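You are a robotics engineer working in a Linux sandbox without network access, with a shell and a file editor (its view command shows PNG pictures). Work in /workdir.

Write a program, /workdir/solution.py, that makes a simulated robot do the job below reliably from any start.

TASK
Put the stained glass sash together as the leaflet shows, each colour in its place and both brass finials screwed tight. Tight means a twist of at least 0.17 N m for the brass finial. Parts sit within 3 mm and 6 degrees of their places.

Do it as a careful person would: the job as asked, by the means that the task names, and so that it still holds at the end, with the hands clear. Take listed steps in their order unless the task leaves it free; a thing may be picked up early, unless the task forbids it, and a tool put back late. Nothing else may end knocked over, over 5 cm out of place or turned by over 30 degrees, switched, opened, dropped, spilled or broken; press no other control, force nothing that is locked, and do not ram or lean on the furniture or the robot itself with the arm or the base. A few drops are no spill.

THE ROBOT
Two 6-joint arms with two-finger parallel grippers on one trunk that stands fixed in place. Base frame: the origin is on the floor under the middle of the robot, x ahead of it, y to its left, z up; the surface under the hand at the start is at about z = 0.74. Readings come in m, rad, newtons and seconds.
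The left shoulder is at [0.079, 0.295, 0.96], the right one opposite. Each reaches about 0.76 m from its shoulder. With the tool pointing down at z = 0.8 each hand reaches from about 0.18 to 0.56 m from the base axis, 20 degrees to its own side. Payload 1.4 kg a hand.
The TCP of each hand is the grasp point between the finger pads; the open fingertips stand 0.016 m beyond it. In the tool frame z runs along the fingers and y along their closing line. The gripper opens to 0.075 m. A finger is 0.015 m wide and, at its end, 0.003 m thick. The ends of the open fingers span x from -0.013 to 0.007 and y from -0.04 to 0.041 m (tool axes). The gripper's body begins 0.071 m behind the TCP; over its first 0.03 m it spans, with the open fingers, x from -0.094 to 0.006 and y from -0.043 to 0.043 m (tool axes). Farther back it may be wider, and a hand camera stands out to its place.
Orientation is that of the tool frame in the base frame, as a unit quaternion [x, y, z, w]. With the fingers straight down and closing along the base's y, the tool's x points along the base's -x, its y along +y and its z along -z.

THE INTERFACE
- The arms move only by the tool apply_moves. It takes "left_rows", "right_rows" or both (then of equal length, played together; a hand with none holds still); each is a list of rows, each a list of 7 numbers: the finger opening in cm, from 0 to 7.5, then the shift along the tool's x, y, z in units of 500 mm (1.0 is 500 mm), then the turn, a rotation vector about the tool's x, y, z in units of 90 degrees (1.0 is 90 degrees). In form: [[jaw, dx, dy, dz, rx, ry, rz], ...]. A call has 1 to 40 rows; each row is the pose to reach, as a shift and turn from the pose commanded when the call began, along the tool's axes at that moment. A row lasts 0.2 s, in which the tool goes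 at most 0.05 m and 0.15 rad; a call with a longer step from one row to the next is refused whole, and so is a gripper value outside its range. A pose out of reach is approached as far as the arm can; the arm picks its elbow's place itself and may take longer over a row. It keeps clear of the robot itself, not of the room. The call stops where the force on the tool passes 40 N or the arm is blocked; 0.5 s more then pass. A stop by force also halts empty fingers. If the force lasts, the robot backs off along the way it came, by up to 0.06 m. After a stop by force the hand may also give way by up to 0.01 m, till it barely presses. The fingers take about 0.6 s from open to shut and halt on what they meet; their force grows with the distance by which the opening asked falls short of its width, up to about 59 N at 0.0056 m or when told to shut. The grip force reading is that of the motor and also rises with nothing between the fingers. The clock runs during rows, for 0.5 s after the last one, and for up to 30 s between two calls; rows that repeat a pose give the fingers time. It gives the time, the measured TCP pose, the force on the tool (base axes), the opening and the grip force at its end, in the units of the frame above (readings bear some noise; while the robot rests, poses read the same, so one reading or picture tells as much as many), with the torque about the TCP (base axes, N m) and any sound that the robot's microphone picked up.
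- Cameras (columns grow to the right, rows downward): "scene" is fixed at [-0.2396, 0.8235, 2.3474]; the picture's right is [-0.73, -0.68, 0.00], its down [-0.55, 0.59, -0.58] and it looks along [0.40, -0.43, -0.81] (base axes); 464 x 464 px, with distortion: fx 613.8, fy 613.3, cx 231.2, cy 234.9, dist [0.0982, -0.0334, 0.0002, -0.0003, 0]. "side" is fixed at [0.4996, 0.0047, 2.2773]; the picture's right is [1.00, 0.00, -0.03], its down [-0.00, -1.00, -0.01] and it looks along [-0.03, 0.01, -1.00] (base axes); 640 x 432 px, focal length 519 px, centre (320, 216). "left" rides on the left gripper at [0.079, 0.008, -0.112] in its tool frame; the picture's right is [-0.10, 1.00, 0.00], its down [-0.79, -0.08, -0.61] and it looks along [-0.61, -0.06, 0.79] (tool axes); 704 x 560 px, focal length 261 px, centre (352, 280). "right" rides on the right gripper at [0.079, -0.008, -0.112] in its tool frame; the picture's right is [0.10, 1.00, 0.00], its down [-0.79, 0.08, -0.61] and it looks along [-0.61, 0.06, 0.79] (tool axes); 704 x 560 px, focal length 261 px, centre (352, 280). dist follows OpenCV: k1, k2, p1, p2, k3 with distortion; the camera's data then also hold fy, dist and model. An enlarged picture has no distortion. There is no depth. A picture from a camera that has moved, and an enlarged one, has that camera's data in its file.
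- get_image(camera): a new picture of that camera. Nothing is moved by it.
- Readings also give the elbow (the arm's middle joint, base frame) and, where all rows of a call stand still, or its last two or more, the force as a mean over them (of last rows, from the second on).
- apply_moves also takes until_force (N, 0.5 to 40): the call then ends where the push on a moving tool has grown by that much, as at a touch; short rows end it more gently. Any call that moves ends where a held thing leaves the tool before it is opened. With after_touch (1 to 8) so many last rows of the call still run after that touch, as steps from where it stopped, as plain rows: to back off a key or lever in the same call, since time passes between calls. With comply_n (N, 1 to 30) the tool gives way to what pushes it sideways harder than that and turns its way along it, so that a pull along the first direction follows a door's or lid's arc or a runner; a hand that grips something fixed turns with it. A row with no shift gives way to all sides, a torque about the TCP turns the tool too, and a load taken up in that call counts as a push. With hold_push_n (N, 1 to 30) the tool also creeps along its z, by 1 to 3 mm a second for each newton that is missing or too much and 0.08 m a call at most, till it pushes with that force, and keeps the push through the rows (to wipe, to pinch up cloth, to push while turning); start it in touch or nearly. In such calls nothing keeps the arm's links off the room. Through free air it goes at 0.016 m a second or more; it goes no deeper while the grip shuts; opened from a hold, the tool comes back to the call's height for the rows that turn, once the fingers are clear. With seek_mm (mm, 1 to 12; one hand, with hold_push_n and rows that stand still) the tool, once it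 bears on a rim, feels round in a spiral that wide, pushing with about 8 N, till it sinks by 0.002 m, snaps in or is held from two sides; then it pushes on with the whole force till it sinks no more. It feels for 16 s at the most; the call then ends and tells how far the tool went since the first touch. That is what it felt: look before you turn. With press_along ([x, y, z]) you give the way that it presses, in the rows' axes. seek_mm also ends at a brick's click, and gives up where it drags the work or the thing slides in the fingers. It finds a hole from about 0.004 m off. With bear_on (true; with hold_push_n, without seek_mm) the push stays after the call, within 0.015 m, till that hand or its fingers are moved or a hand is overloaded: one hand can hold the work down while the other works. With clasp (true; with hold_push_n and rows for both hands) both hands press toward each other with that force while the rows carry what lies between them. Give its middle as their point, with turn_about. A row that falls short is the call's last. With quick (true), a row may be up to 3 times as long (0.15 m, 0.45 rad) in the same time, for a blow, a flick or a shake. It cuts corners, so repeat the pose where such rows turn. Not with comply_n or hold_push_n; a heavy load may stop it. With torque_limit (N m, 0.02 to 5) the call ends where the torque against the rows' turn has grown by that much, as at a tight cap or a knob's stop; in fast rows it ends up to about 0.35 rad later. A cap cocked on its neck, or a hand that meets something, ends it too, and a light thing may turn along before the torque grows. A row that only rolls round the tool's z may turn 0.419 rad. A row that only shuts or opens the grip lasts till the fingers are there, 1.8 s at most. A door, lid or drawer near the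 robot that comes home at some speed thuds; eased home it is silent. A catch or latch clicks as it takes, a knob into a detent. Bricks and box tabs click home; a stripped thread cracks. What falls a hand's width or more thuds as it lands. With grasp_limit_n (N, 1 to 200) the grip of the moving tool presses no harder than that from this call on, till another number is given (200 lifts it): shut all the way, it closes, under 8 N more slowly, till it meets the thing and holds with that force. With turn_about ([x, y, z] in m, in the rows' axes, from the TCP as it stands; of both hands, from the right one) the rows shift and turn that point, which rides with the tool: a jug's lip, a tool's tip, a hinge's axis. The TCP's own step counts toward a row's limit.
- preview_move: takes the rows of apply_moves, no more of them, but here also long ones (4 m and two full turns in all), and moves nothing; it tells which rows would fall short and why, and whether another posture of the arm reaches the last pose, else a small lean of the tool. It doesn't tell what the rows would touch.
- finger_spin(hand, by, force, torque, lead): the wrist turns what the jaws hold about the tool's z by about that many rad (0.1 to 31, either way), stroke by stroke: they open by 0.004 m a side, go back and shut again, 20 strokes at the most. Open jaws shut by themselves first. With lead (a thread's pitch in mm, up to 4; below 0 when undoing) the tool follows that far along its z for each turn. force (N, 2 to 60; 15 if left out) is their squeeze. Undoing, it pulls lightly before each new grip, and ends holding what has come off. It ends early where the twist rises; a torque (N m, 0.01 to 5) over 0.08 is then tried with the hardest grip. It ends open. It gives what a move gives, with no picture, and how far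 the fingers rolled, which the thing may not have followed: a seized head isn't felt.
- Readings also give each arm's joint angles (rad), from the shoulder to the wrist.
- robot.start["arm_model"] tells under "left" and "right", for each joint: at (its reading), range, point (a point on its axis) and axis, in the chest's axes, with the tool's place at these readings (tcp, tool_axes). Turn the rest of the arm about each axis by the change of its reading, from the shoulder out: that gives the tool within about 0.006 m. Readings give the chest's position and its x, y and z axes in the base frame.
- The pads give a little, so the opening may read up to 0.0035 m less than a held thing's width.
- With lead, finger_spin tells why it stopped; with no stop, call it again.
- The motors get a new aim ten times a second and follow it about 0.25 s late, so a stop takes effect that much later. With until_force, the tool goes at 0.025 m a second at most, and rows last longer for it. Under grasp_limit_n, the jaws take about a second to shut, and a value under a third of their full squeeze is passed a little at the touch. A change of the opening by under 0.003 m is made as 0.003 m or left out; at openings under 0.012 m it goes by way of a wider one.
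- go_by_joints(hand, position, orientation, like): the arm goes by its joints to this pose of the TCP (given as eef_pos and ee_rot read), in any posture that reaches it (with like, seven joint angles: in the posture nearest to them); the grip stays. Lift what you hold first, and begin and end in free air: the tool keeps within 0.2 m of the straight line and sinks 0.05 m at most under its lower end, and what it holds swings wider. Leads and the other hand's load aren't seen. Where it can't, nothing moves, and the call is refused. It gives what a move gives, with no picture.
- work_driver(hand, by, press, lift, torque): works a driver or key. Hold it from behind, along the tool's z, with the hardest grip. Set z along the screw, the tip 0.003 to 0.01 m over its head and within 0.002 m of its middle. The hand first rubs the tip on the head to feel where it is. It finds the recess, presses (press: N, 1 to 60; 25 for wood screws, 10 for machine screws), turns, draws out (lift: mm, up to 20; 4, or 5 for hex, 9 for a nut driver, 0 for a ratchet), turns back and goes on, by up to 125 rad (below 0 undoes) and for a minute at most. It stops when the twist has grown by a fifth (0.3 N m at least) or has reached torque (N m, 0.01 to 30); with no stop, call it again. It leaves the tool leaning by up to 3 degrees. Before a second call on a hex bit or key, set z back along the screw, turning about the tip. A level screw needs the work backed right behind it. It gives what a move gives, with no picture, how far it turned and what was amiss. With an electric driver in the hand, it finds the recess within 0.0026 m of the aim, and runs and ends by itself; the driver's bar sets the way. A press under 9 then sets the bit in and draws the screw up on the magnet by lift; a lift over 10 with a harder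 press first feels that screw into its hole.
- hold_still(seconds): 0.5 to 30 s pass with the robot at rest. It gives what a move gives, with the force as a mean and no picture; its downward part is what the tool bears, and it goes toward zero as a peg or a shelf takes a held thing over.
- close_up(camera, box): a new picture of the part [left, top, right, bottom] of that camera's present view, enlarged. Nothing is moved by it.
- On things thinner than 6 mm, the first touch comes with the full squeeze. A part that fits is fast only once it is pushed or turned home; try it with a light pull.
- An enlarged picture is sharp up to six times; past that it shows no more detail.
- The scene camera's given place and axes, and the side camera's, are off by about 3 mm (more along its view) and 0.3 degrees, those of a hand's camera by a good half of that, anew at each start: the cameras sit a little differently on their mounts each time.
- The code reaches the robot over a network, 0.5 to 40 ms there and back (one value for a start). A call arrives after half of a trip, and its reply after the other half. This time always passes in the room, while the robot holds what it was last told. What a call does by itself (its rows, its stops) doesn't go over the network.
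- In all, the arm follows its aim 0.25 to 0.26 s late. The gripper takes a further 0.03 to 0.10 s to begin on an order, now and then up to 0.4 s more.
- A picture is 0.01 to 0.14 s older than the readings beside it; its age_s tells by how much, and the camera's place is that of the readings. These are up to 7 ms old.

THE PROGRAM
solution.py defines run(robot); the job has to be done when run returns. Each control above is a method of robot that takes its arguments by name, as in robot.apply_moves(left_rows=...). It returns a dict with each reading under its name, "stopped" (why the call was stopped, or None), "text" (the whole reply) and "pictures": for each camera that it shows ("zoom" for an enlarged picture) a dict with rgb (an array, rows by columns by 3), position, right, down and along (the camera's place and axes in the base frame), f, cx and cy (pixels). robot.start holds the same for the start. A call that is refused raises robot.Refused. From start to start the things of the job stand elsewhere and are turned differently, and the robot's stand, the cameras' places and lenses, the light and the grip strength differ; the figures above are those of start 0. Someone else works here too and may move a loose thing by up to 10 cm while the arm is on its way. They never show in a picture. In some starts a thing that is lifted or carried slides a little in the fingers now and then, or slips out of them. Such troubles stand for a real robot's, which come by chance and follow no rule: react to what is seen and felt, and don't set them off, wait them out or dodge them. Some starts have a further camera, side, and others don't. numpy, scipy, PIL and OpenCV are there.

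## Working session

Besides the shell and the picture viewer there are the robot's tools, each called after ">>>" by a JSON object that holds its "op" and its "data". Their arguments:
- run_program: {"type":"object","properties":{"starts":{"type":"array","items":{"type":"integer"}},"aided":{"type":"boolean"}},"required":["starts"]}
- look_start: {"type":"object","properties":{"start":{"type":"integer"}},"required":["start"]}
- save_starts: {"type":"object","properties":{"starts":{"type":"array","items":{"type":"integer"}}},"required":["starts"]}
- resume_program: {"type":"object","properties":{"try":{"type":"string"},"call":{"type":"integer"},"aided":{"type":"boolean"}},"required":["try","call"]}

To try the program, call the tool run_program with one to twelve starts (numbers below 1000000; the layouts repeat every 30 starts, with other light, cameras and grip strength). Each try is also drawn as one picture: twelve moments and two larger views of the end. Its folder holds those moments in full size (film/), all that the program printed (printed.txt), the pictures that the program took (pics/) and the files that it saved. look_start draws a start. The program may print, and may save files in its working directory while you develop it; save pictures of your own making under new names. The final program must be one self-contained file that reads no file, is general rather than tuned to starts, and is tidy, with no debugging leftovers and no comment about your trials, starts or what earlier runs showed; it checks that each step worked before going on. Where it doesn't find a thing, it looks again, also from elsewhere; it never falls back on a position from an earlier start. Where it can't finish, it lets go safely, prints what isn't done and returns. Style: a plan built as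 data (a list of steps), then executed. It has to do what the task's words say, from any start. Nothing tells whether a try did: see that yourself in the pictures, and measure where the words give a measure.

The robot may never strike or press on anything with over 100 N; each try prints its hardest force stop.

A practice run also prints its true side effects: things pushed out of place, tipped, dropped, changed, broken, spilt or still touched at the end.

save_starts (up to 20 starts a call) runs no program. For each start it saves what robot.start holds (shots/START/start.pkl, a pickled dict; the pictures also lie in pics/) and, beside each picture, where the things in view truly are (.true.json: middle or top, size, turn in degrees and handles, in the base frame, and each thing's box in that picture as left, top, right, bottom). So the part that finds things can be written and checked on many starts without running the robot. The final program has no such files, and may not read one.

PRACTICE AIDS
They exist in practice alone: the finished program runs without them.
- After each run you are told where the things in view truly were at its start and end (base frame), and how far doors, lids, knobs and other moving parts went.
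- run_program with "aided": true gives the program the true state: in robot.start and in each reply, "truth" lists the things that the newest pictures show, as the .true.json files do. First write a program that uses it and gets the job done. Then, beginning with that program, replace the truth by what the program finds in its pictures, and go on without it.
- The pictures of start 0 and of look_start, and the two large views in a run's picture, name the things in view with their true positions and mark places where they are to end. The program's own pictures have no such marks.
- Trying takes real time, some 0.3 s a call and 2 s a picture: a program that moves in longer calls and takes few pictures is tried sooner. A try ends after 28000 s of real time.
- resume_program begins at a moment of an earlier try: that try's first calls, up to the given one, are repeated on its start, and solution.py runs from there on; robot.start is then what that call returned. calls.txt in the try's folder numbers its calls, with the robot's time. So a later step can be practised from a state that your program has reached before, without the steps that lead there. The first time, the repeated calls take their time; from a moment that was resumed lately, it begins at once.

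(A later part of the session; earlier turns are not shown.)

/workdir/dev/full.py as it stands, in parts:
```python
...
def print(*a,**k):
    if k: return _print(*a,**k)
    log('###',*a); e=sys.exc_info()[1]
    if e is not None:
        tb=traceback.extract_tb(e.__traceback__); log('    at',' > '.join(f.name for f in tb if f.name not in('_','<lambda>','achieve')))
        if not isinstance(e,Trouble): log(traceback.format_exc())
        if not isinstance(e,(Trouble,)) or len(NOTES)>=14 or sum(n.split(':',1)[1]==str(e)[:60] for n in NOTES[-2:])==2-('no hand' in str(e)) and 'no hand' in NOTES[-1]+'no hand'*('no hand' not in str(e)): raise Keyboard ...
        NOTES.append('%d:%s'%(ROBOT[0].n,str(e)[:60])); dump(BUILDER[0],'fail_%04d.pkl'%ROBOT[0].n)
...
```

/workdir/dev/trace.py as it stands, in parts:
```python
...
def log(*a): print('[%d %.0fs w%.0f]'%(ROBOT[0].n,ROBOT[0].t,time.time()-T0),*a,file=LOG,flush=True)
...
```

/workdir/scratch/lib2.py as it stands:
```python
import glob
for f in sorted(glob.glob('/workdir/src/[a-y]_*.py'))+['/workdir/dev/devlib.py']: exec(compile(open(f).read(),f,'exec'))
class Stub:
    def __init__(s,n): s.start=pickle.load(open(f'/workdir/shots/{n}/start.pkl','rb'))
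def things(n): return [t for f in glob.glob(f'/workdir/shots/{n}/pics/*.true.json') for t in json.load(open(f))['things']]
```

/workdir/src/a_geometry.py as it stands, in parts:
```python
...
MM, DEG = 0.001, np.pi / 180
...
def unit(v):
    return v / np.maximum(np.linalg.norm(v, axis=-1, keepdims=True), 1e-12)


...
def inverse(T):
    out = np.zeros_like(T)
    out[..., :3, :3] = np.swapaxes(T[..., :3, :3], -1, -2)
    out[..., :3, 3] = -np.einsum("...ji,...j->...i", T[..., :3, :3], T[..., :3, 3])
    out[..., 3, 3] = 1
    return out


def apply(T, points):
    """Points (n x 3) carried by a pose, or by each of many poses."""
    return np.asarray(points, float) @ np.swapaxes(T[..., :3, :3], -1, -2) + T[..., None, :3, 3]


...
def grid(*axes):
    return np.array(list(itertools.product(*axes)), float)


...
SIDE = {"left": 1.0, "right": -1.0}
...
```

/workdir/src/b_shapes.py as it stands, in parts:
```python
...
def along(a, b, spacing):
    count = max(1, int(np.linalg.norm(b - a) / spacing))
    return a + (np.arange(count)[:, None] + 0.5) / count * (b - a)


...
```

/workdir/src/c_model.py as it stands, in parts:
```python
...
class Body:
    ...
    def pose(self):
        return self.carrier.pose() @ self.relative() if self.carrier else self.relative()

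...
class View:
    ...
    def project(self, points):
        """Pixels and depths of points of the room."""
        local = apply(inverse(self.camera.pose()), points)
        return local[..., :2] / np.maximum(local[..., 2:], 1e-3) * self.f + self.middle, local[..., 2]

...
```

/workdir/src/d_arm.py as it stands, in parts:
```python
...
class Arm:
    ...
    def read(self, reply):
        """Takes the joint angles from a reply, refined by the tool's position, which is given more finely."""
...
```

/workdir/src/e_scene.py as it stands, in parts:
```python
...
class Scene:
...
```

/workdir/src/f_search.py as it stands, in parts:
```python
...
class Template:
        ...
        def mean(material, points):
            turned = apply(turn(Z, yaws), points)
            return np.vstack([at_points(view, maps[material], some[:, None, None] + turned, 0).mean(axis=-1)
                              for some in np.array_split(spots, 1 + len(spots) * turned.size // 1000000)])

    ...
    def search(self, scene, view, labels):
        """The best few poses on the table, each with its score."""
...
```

View /tmp/m.png

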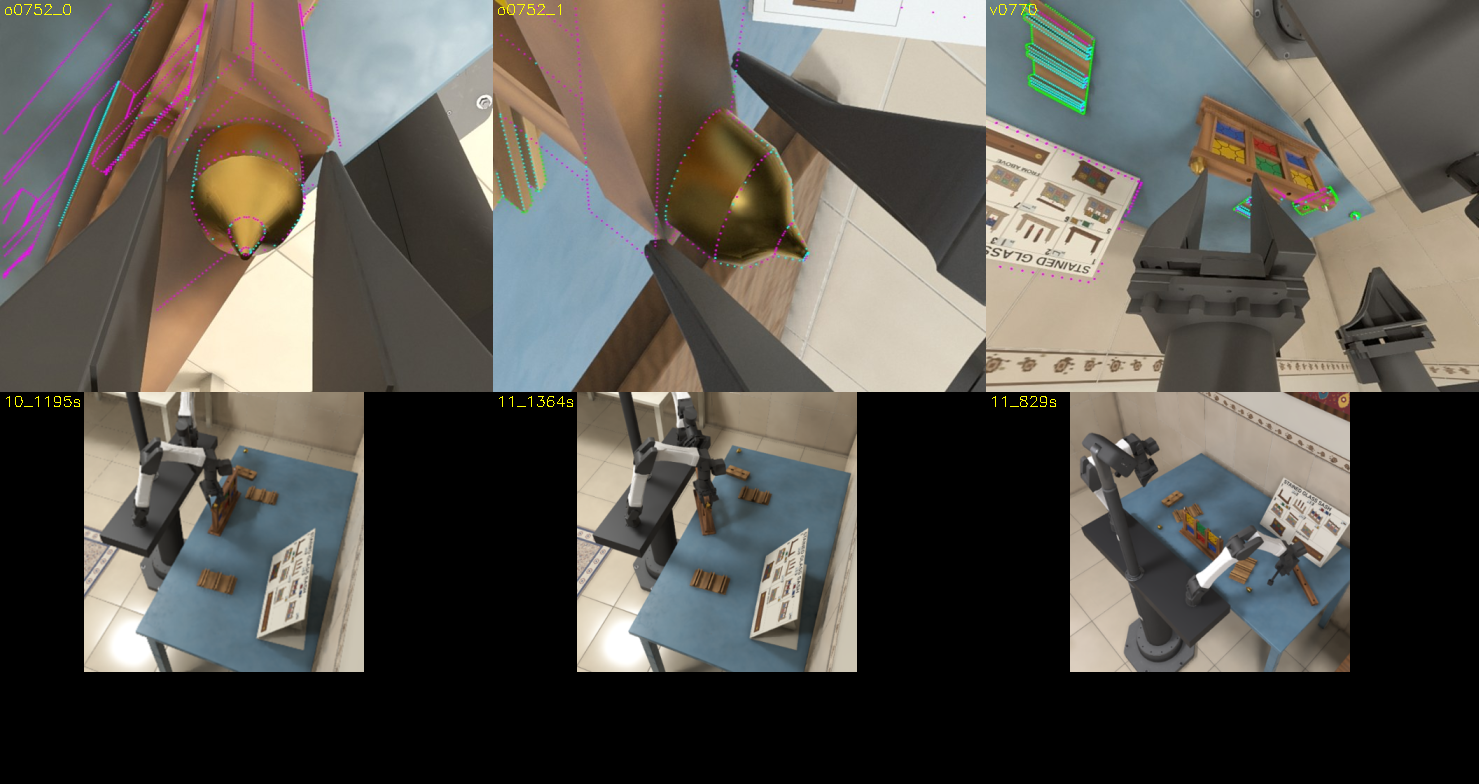

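```bash
cd /workdir; cat > scratch/tw.py <<'EOF'
import glob,re,sys
for f in sorted(glob.glob('/workdir/runs/%s/log.txt'%sys.argv[1])):
    cur=None; out=[]
    for l in open(f):
        if 'TASK' in l or 'END' in l:
            if cur: out.append(cur)
            cur=[] if 'tighten' in l else None
        m=re.search(r'twist (\d+) (\w+) h (\S+) off \[(.*)\]',l)
        if m and cur is not None: cur.append((int(m[1]),m[2]=='True',float(m[3]),*map(float,m[4].split())))
    for c in out: print(f.split('/')[3][1:].replace('_start',':'),' '.join('%s%.1f%s'%('F' if t[0]>30 else 'r',t[2],'!%.0f'%t[6] if t[1] else '') for t in c if t[0]>30 or t[1]))
EOF
python scratch/tw.py '03[0235]_*'
```

```text
30:172 F0.6 F0.4 F0.4 F0.2 F0.0!44 F-0.1!3
30:172 F0.5 F0.4 F0.2 F0.1 F-0.1 F-0.1!0 F-0.1!-0
30:183 F0.6 F0.5 F0.4 F0.2 F0.0 F-0.2 F-0.4!8 F-0.4!1
30:183 F0.4 F0.3 F0.2 F0.0 F-0.1 F-0.3!3 F-0.3!4
30:190 F0.7 F0.5 F0.4 F0.2 F0.1 F-0.0!0 F-0.1!1
30:190 F0.3 F0.0 F-0.1 F-0.3 F-0.5 F-0.7!21 F-0.7 F-0.7!1 F-0.7!0
30:191 F0.7 F0.5 F0.3 F0.1 F0.0!45 F-0.1!5
30:191 F0.5 F0.4 F0.1 F-0.0 F-0.2 F-0.3 F-0.5 F-0.5!0 F-0.5!1
30:194 F0.7 F0.5 F0.4 F0.3 F0.1 F0.0 F-0.2 F-0.3!0 F-0.3!2
30:194 F0.4 F0.2 F0.1 F-0.0 F-0.2 F-0.4!43 F-0.5!1
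30:200 F0.6 F0.5 F0.4 F0.2 F-0.0 F-0.1 F-0.2!6 F-0.2!6
30:200 F0.5 F0.3 F0.1 F-0.0 F-0.3!52 F-0.4!17
30:207 F0.6 F0.4 F0.2 F0.1 F-0.1!17 F-0.2!7
30:207 F0.5 F0.4 F0.3 F0.1 F0.0 F-0.2 F-0.3!0 F-0.3!0
30:209 F0.6 F0.5 F0.2 F0.1 F-0.1 F-0.3!10 F-0.3!6
30:209 F0.5 F0.3 F0.1 F-0.1 F-0.2 F-0.3!7 F-0.3!6
32:197 F0.6 F0.5 F0.3 F0.1 F-0.1 F-0.2!5 F-0.2!1
32:197 F0.7 F0.5 F0.4 F0.2 F0.1 F-0.1!48 F-0.2!8
32:205 F0.5 F0.4 F0.3 F0.1 F-0.1!41 F-0.1!1
32:205 F0.7 F0.5 F0.4 F0.3 F0.1 F-0.0!39 F-0.1!1
32:207 F0.5 F0.3 F0.1 F0.0 F-0.3 F-0.4!7 F-0.4!0
32:207 F0.4 F0.2 F0.0 F-0.1 F-0.3 F-0.4!20 F-0.4!20
32:212 F0.6 F0.5 F0.4 F0.2 F-0.0 F-0.2!15 F-0.3!16
32:212 F0.6 F0.4 F0.1 F-0.0 F-0.1 F-0.3 F-0.4!50 F-0.6!8
32:221 F0.6 F0.4 F0.3 F0.1 F-0.1 F-0.1!3 F-0.1 F-0.2!0 F-0.2!0
32:221 F0.4 F0.2 F0.1 F-0.0 F-0.3 F-0.4!4 F-0.4!1
32:228 F0.6 F0.4 F0.3 F0.1 F-0.0 F-0.2 F-0.4 F-0.6!7 F-0.6!1
32:228 F0.7 F0.5 F0.3 F0.2 F0.0 F-0.2!25 F-0.2!-0
32:229 F0.6 F0.5 F0.3 F0.2 F-0.0 F-0.1!-0 F-0.1!0
32:229 F0.3 F0.3 F0.1 F-0.1 F-0.2!11 F-0.3!-0
32:232 F0.6 F0.4 F0.2 F0.1 F-0.1 F-0.3 F-0.3!1 F-0.3!-0
32:232 F0.8 F0.7 F0.5 F0.3 F0.2 F0.1 F-0.1 F-0.2!0 F-0.2!1
32:239 F0.5 F0.3 F0.2 F-0.0 F-0.2 F-0.3!16 F-0.4!15
33:240 F0.6 F0.4 F0.3 F0.1 F-0.1!49 F-0.2!12
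33:240 F0.3 F0.0 F-0.1!23 F-0.2!1
33:241 F0.5 F0.3 F0.2 F0.1 F-0.2!18 F-0.2!12
33:241 F0.6 F0.4 F0.2 F0.0 F-0.1 F-0.3!51 F-0.4!4
33:245 F0.4 F0.3 F0.1 F-0.0!6 F-0.0!41
33:245 r0.8!48 F0.5!16 F0.3 F0.3 F0.2 F0.2 F-0.1 F-0.2!50 F-0.3 F-0.3 F-0.4!-0 F-0.4
33:246 F0.5 F0.3 F0.2 F0.1 F-0.1!18 F-0.1!19
33:246 F0.7 F0.6 F0.4 F0.3 F0.2 F0.0 F-0.1!3 F-0.0!0
33:247 F0.6 F0.4 F0.3 F0.1 F-0.1 F-0.2!1 F-0.2!0
33:247 F0.6 F0.5 F0.4 F0.2 F0.1 F-0.1 F-0.2!3 F-0.2!0
33:248 F0.5 F0.3 F0.1 F-0.1 F-0.3!16 F-0.3!6
33:248 F0.6 F0.4 F0.3 F0.2 F-0.1 F-0.2 F-0.3!0 F-0.3!-0
33:252 F0.8 F0.7 F0.5 F0.4 F0.3 F0.1!14 F0.1!13
33:252 F0.3 F0.2 F0.0 F-0.0 F-0.3!25 F-0.3!1
33:253 F0.5 F0.4 F0.2 F0.1 F-0.1 F-0.3 F-0.4!0 F-0.4!-0
33:253 F0.7 F0.5 F0.4 F0.3 F0.2 F-0.0!10 F-0.1!3
33:256 F0.5 F0.3 F0.2 F-0.1 F-0.2!8 F-0.2!0
33:256 F0.7 F0.5 F0.3 F0.2 F-0.0 F-0.2 F-0.3!6 F-0.3!1
33:261 F0.5 F0.4 F0.3 F0.0 F-0.1 F-0.2 F-0.3!7 F-0.4 F-0.4!1 F-0.4!0
33:261 F0.6 F0.4 F0.3 F0.1 F-0.0 F-0.1 F-0.2!1 F-0.2!1
35:300 F0.5 F0.3 F0.1 F-0.1!14 F-0.0!1
35:300 F0.4 F0.3 F0.0 F-0.2!17 F-0.1!19
35:302 F0.5 F0.3 F0.2 F0.1 F-0.2 F-0.3!1 F-0.3!16
35:302 F0.2 F0.1 F-0.1 F-0.2 F-0.4 F-0.5 F-0.7!1 F-0.7!1
35:305 F0.5 F0.4 F0.2 F0.1 F-0.2 F-0.4 F-0.4!4 F-0.5!4
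35:305 F0.5 F0.2 F0.0 F-0.2 F-0.3 F-0.4 F-0.6!4 F-0.6!4
35:307 F0.5 F0.4 F0.3 F0.0 F0.0!0 F-0.1!0
35:307 F0.7 F0.5 F0.4 F0.3 F0.2 F0.0!50 F-0.1!12
35:309 F0.6 F0.5 F0.3 F0.1 F0.0 F-0.1 F-0.3!20 F-0.3!21
35:309 F0.3 F0.1 F-0.1 F-0.2 F-0.4 F-0.5 F-0.6!1 F-0.6!1
35:311 r1.2!11 F0.8 F0.1!18
35:314 F0.6 F0.4 F0.3 F0.2 F-0.0!48 F-0.1!9
35:314 F0.6 F0.4 F0.3 F0.1 F-0.1 F-0.3 F-0.3!2 F-0.3!1
35:315 F0.5!24 F0.4!14
35:315 F0.5 F0.3 F0.1 F0.1 F-0.2 F-0.3!7 F-0.3!0
35:318 F0.4 F0.3 F0.1 F-0.0 F-0.2 F-0.4!13 F-0.4!13
35:318 F0.8 F0.6 F0.4 F0.2 F0.1 F-0.2 F-0.3!8 F-0.3!9
35:325 F0.5 F0.3 F0.2 F-0.0 F-0.2 F-0.3!1 F-0.3 F-0.3!0 F-0.4!1
35:325 F0.5 F0.3 F0.2 F0.0 F-0.2 F-0.3 F-0.4!0 F-0.4!1
35:329 F0.5 F0.3 F0.2 F0.1 F-0.2 F-0.3!1 F-0.4!0
35:329 F0.5 F0.4 F0.2 F0.0 F-0.1 F-0.2!7 F-0.3!3
```

```bash
cd /workdir; export OMP_NUM_THREADS=1; cat > /tmp/t.py <<'EOF'
import sys; sys.argv=sys.argv[:1]
exec(open('/workdir/scratch/lib2.py').read())
ims=[]
for n in range(0,24):
    sc=Scene(Stub(n)); arm=sc.arms[n%2]; v=arm.camera.whole
    px=v.project(apply(arm.pose(),np.array([[x,s*y,16] for s in(-1,1) for x in (-5,8) for y in (37.5,40.5)])*MM))[0]
    c=np.array([352 + (-14 if n%2==0 else 14),px[:,1].mean()+15]); k=3; M=np.array([[k,0,255-k*c[0]],[0,k,85-k*c[1]]]); im=cv2.warpAffine(v.rgb,M,(510,170),flags=cv2.INTER_CUBIC)
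    for p in px: cv2.circle(im,tuple(np.int32((p*k+M[:,2])*8)),10,(255,0,0),-1,cv2.LINE_AA,3)
    ims.append(im)
cv2.imwrite('/tmp/m.png',np.vstack([np.hstack(ims[i:i+3]) for i in range(0,24,3)])[...,::-1])
EOF
python /tmp/t.py
```

```text
(no output)
```

View /tmp/m.png

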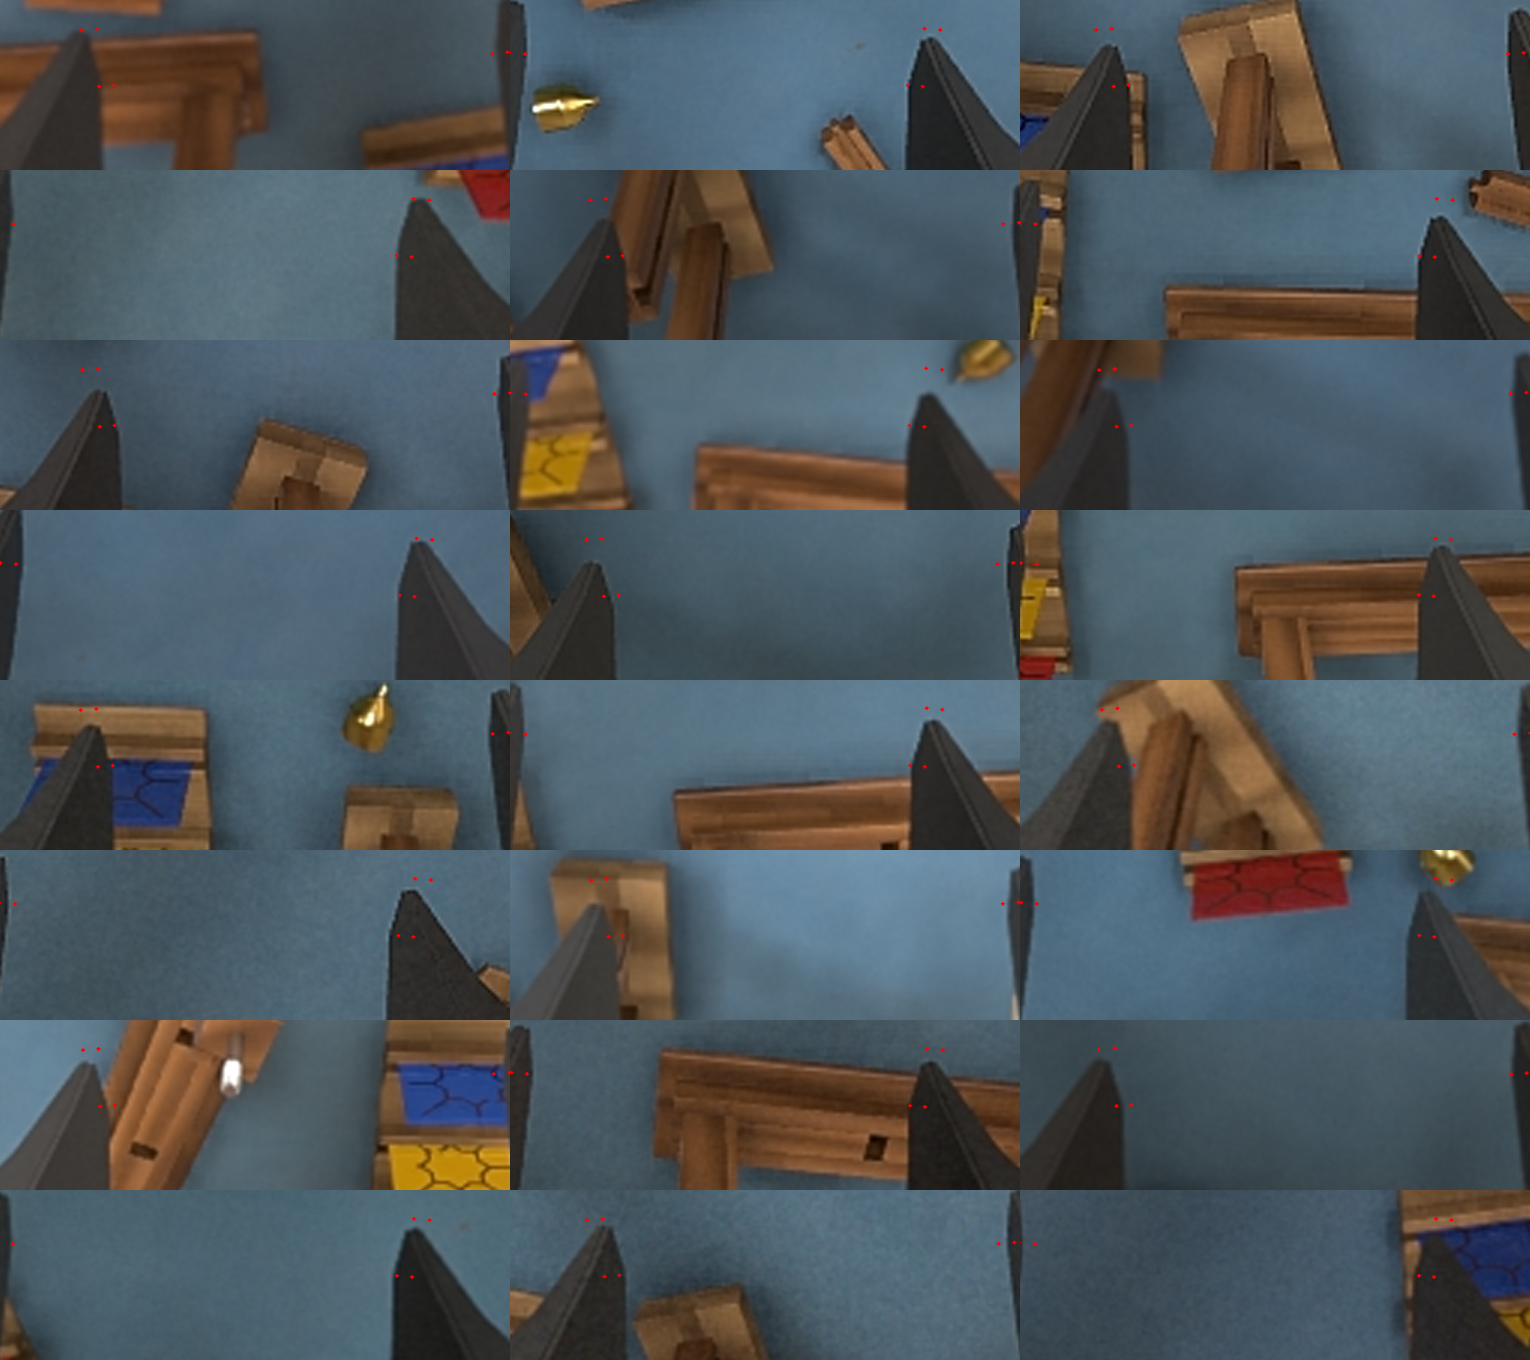

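```bash
cd /workdir; export OMP_NUM_THREADS=1; cat > scratch/fin.py <<'EOF'
import sys; sys.argv=sys.argv[:1]
exec(open('/workdir/scratch/lib2.py').read())
VIEWS=[]
for n in range(30):
    st=Stub(n)
    for h in SIDE:
        p=st.start['pictures'][h]; q=np.delete(st.start[h+'_joint angles'],2)
        C=pose(p['position'],Rotation.from_matrix(np.column_stack([p[k] for k in('right','down','along')])))
        T=pose(st.start[h+'_eef_pos'],Rotation.from_quat(st.start[h+'_ee_rot']))
        VIEWS.append((n,h,p,inverse(T)@C,st.start[h+'_grip_width']))
def project(p,C,pts,d=np.zeros(3)):
    l=apply(inverse(C),pts)-d[...,None,:]; return l[...,:2]/l[...,2:]*p['f']+[p['cx']-.5,p['cy']-.5]
def samples(lines):
    P=[np.array(l)*[1,s,1]*MM for l in lines for s in(-1,1)]
    return np.vstack([along(a,b,1*MM) for l in P for a,b in zip(l,l[1:])]),np.vstack([along(a,b,1*MM)*0+unit(b-a) for l in P for a,b in zip(l,l[1:])])
def best(p,C,lines):
    pts,tan=samples(lines); nor=unit(project(p,C,pts+1e-4*tan)-project(p,C,pts))@[[0,1],[-1,0]]; im=np.log(cv2.GaussianBlur(p['rgb'].astype(np.float32),(0,0),.7)+10); d=np.zeros(3)
    for step,k in ((1,8),(.25,5)):
        ds=d+grid(*[np.arange(-k,k+1)*step*MM]*3); px=project(p,C,pts,ds)
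        a,b=(cv2.remap(im,np.float32(px+s*nor),None,cv2.INTER_LINEAR) for s in(-1,1)); sc=np.sqrt(np.linalg.norm(a-b,axis=2)).mean(axis=1); d=ds[sc.argmax()]
    return d,sc.max()
def average(lines,ds,hand):
    acc=0
    for (n,h,p,C,w),d in zip(VIEWS,ds):
        if h!=hand: continue
        pts=np.array([[-5,y,z] for y in(-38,38) for z in(16,)]+[[-5,0,-5]])*MM; A=cv2.getAffineTransform(np.float32(project(p,C,pts,d)),np.float32((project(p,C,pts)*261/p['f']+(1-261/p['f'])*np.array([351.5,279.5])-[225,195])*6))
        g=np.log(p['rgb'].astype(np.float32)+10); g=np.hypot(*[np.linalg.norm(cv2.Sobel(g,-1,*o),axis=2) for o in((1,0),(0,1))]); acc=acc+cv2.warpAffine(np.sqrt(g),A,(1500,520),flags=cv2.INTER_CUBIC)
        last=p,C
    im=cv2.cvtColor(np.uint8(acc/acc.max()*255),cv2.COLOR_GRAY2RGB); p,C=last
    for q in (project(p,C,samples(lines)[0])*261/p['f']+(1-261/p['f'])*np.array([351.5,279.5])-[225,195])*6: cv2.circle(im,tuple(np.int32(q*8)),12,(255,0,0),-1,cv2.LINE_AA,3)
    return im
if __name__=='__main__':
    print(np.ptp([v[3][:3,3] for v in VIEWS[::2]],axis=0),np.ptp([v[2]['f'] for v in VIEWS]),np.ptp([v[2]['cx'] for v in VIEWS]),np.ptp([v[4] for v in VIEWS]))
    LINES=[[(-40,37.5,-21),(-19,37.5,0),(-5,37.5,15),(-5,40,15)],[(8,40.5,15),(8,47.5,0)]]
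    r=[best(p,C,LINES) for n,h,p,C,w in VIEWS]; ds=np.array([x[0] for x in r]); print(ds.mean(0)/MM,ds.std(0)/MM)
    cv2.imwrite('/tmp/m.png',np.vstack([average(LINES,ds,h) for h in SIDE])[...,::-1])
EOF
python scratch/fin.py
```

```text
[0. 0. 0.] 0.0 0.0 0.00020000000000000573
[-0.03  0.03  2.55] [0.92 6.37 3.33]
```

View /tmp/m.png

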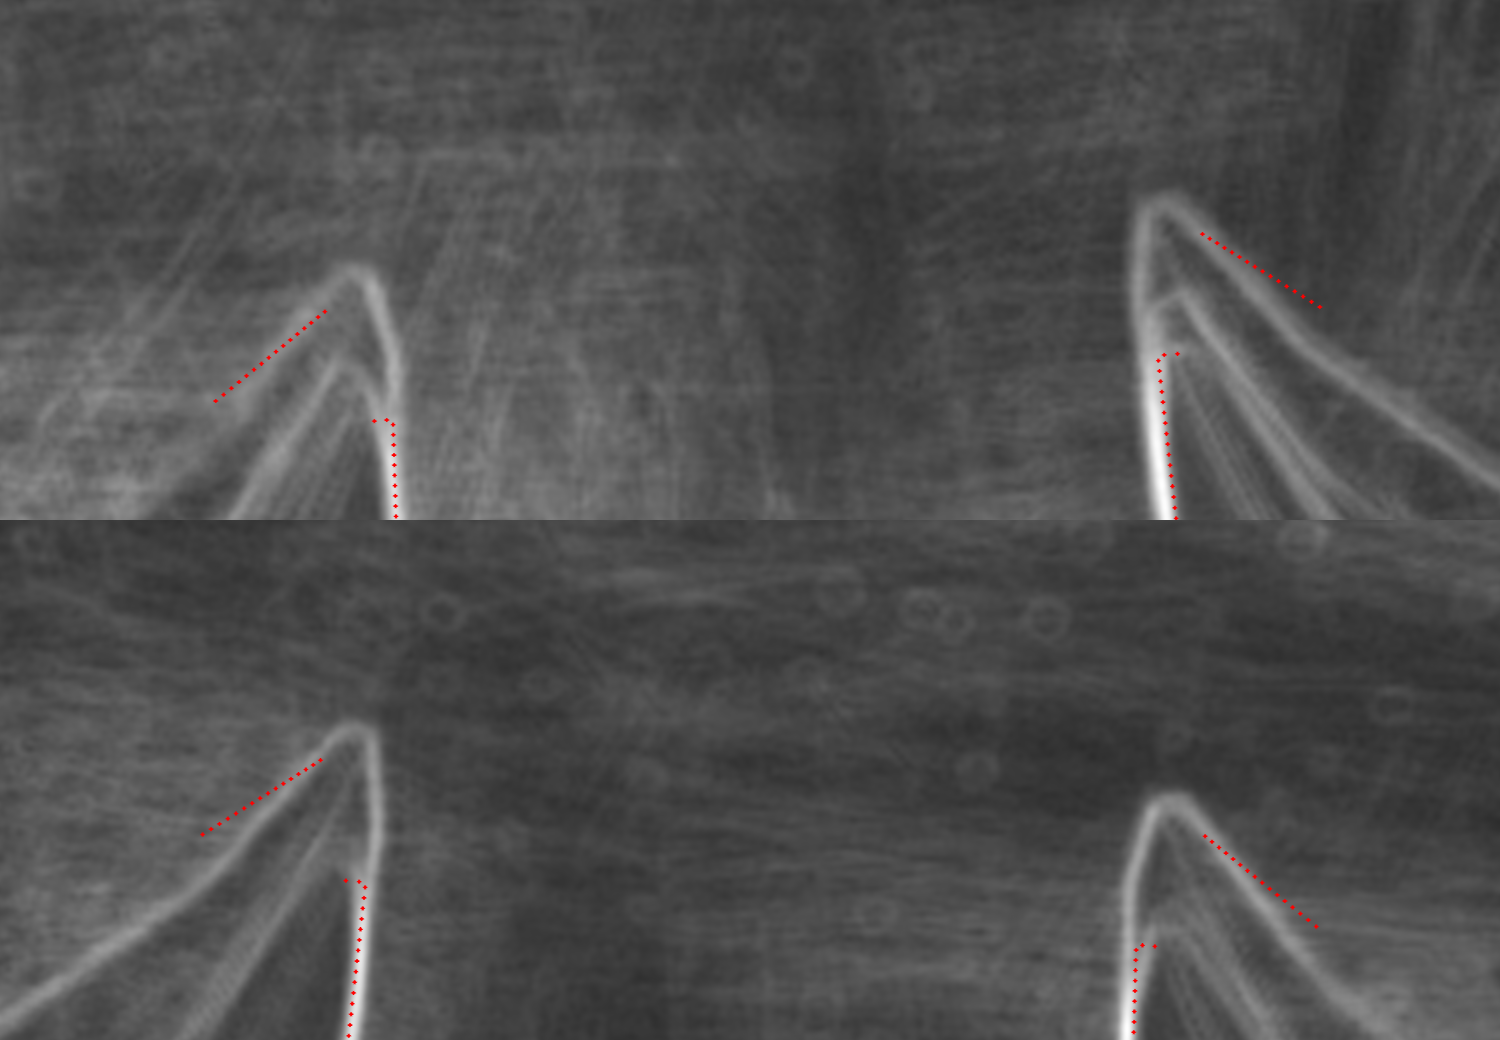

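```bash
cd /workdir; wc -l src/*.py
```

```text
   156 src/a_geometry.py
   174 src/b_shapes.py
   243 src/c_model.py
   224 src/d_arm.py
   189 src/e_scene.py
   215 src/f_search.py
    91 src/g_grasps.py
   179 src/h_hands.py
   480 src/i_plan.py
   148 src/j_survey.py
   280 src/k_work.py
   181 src/l_main.py
  2560 total
```

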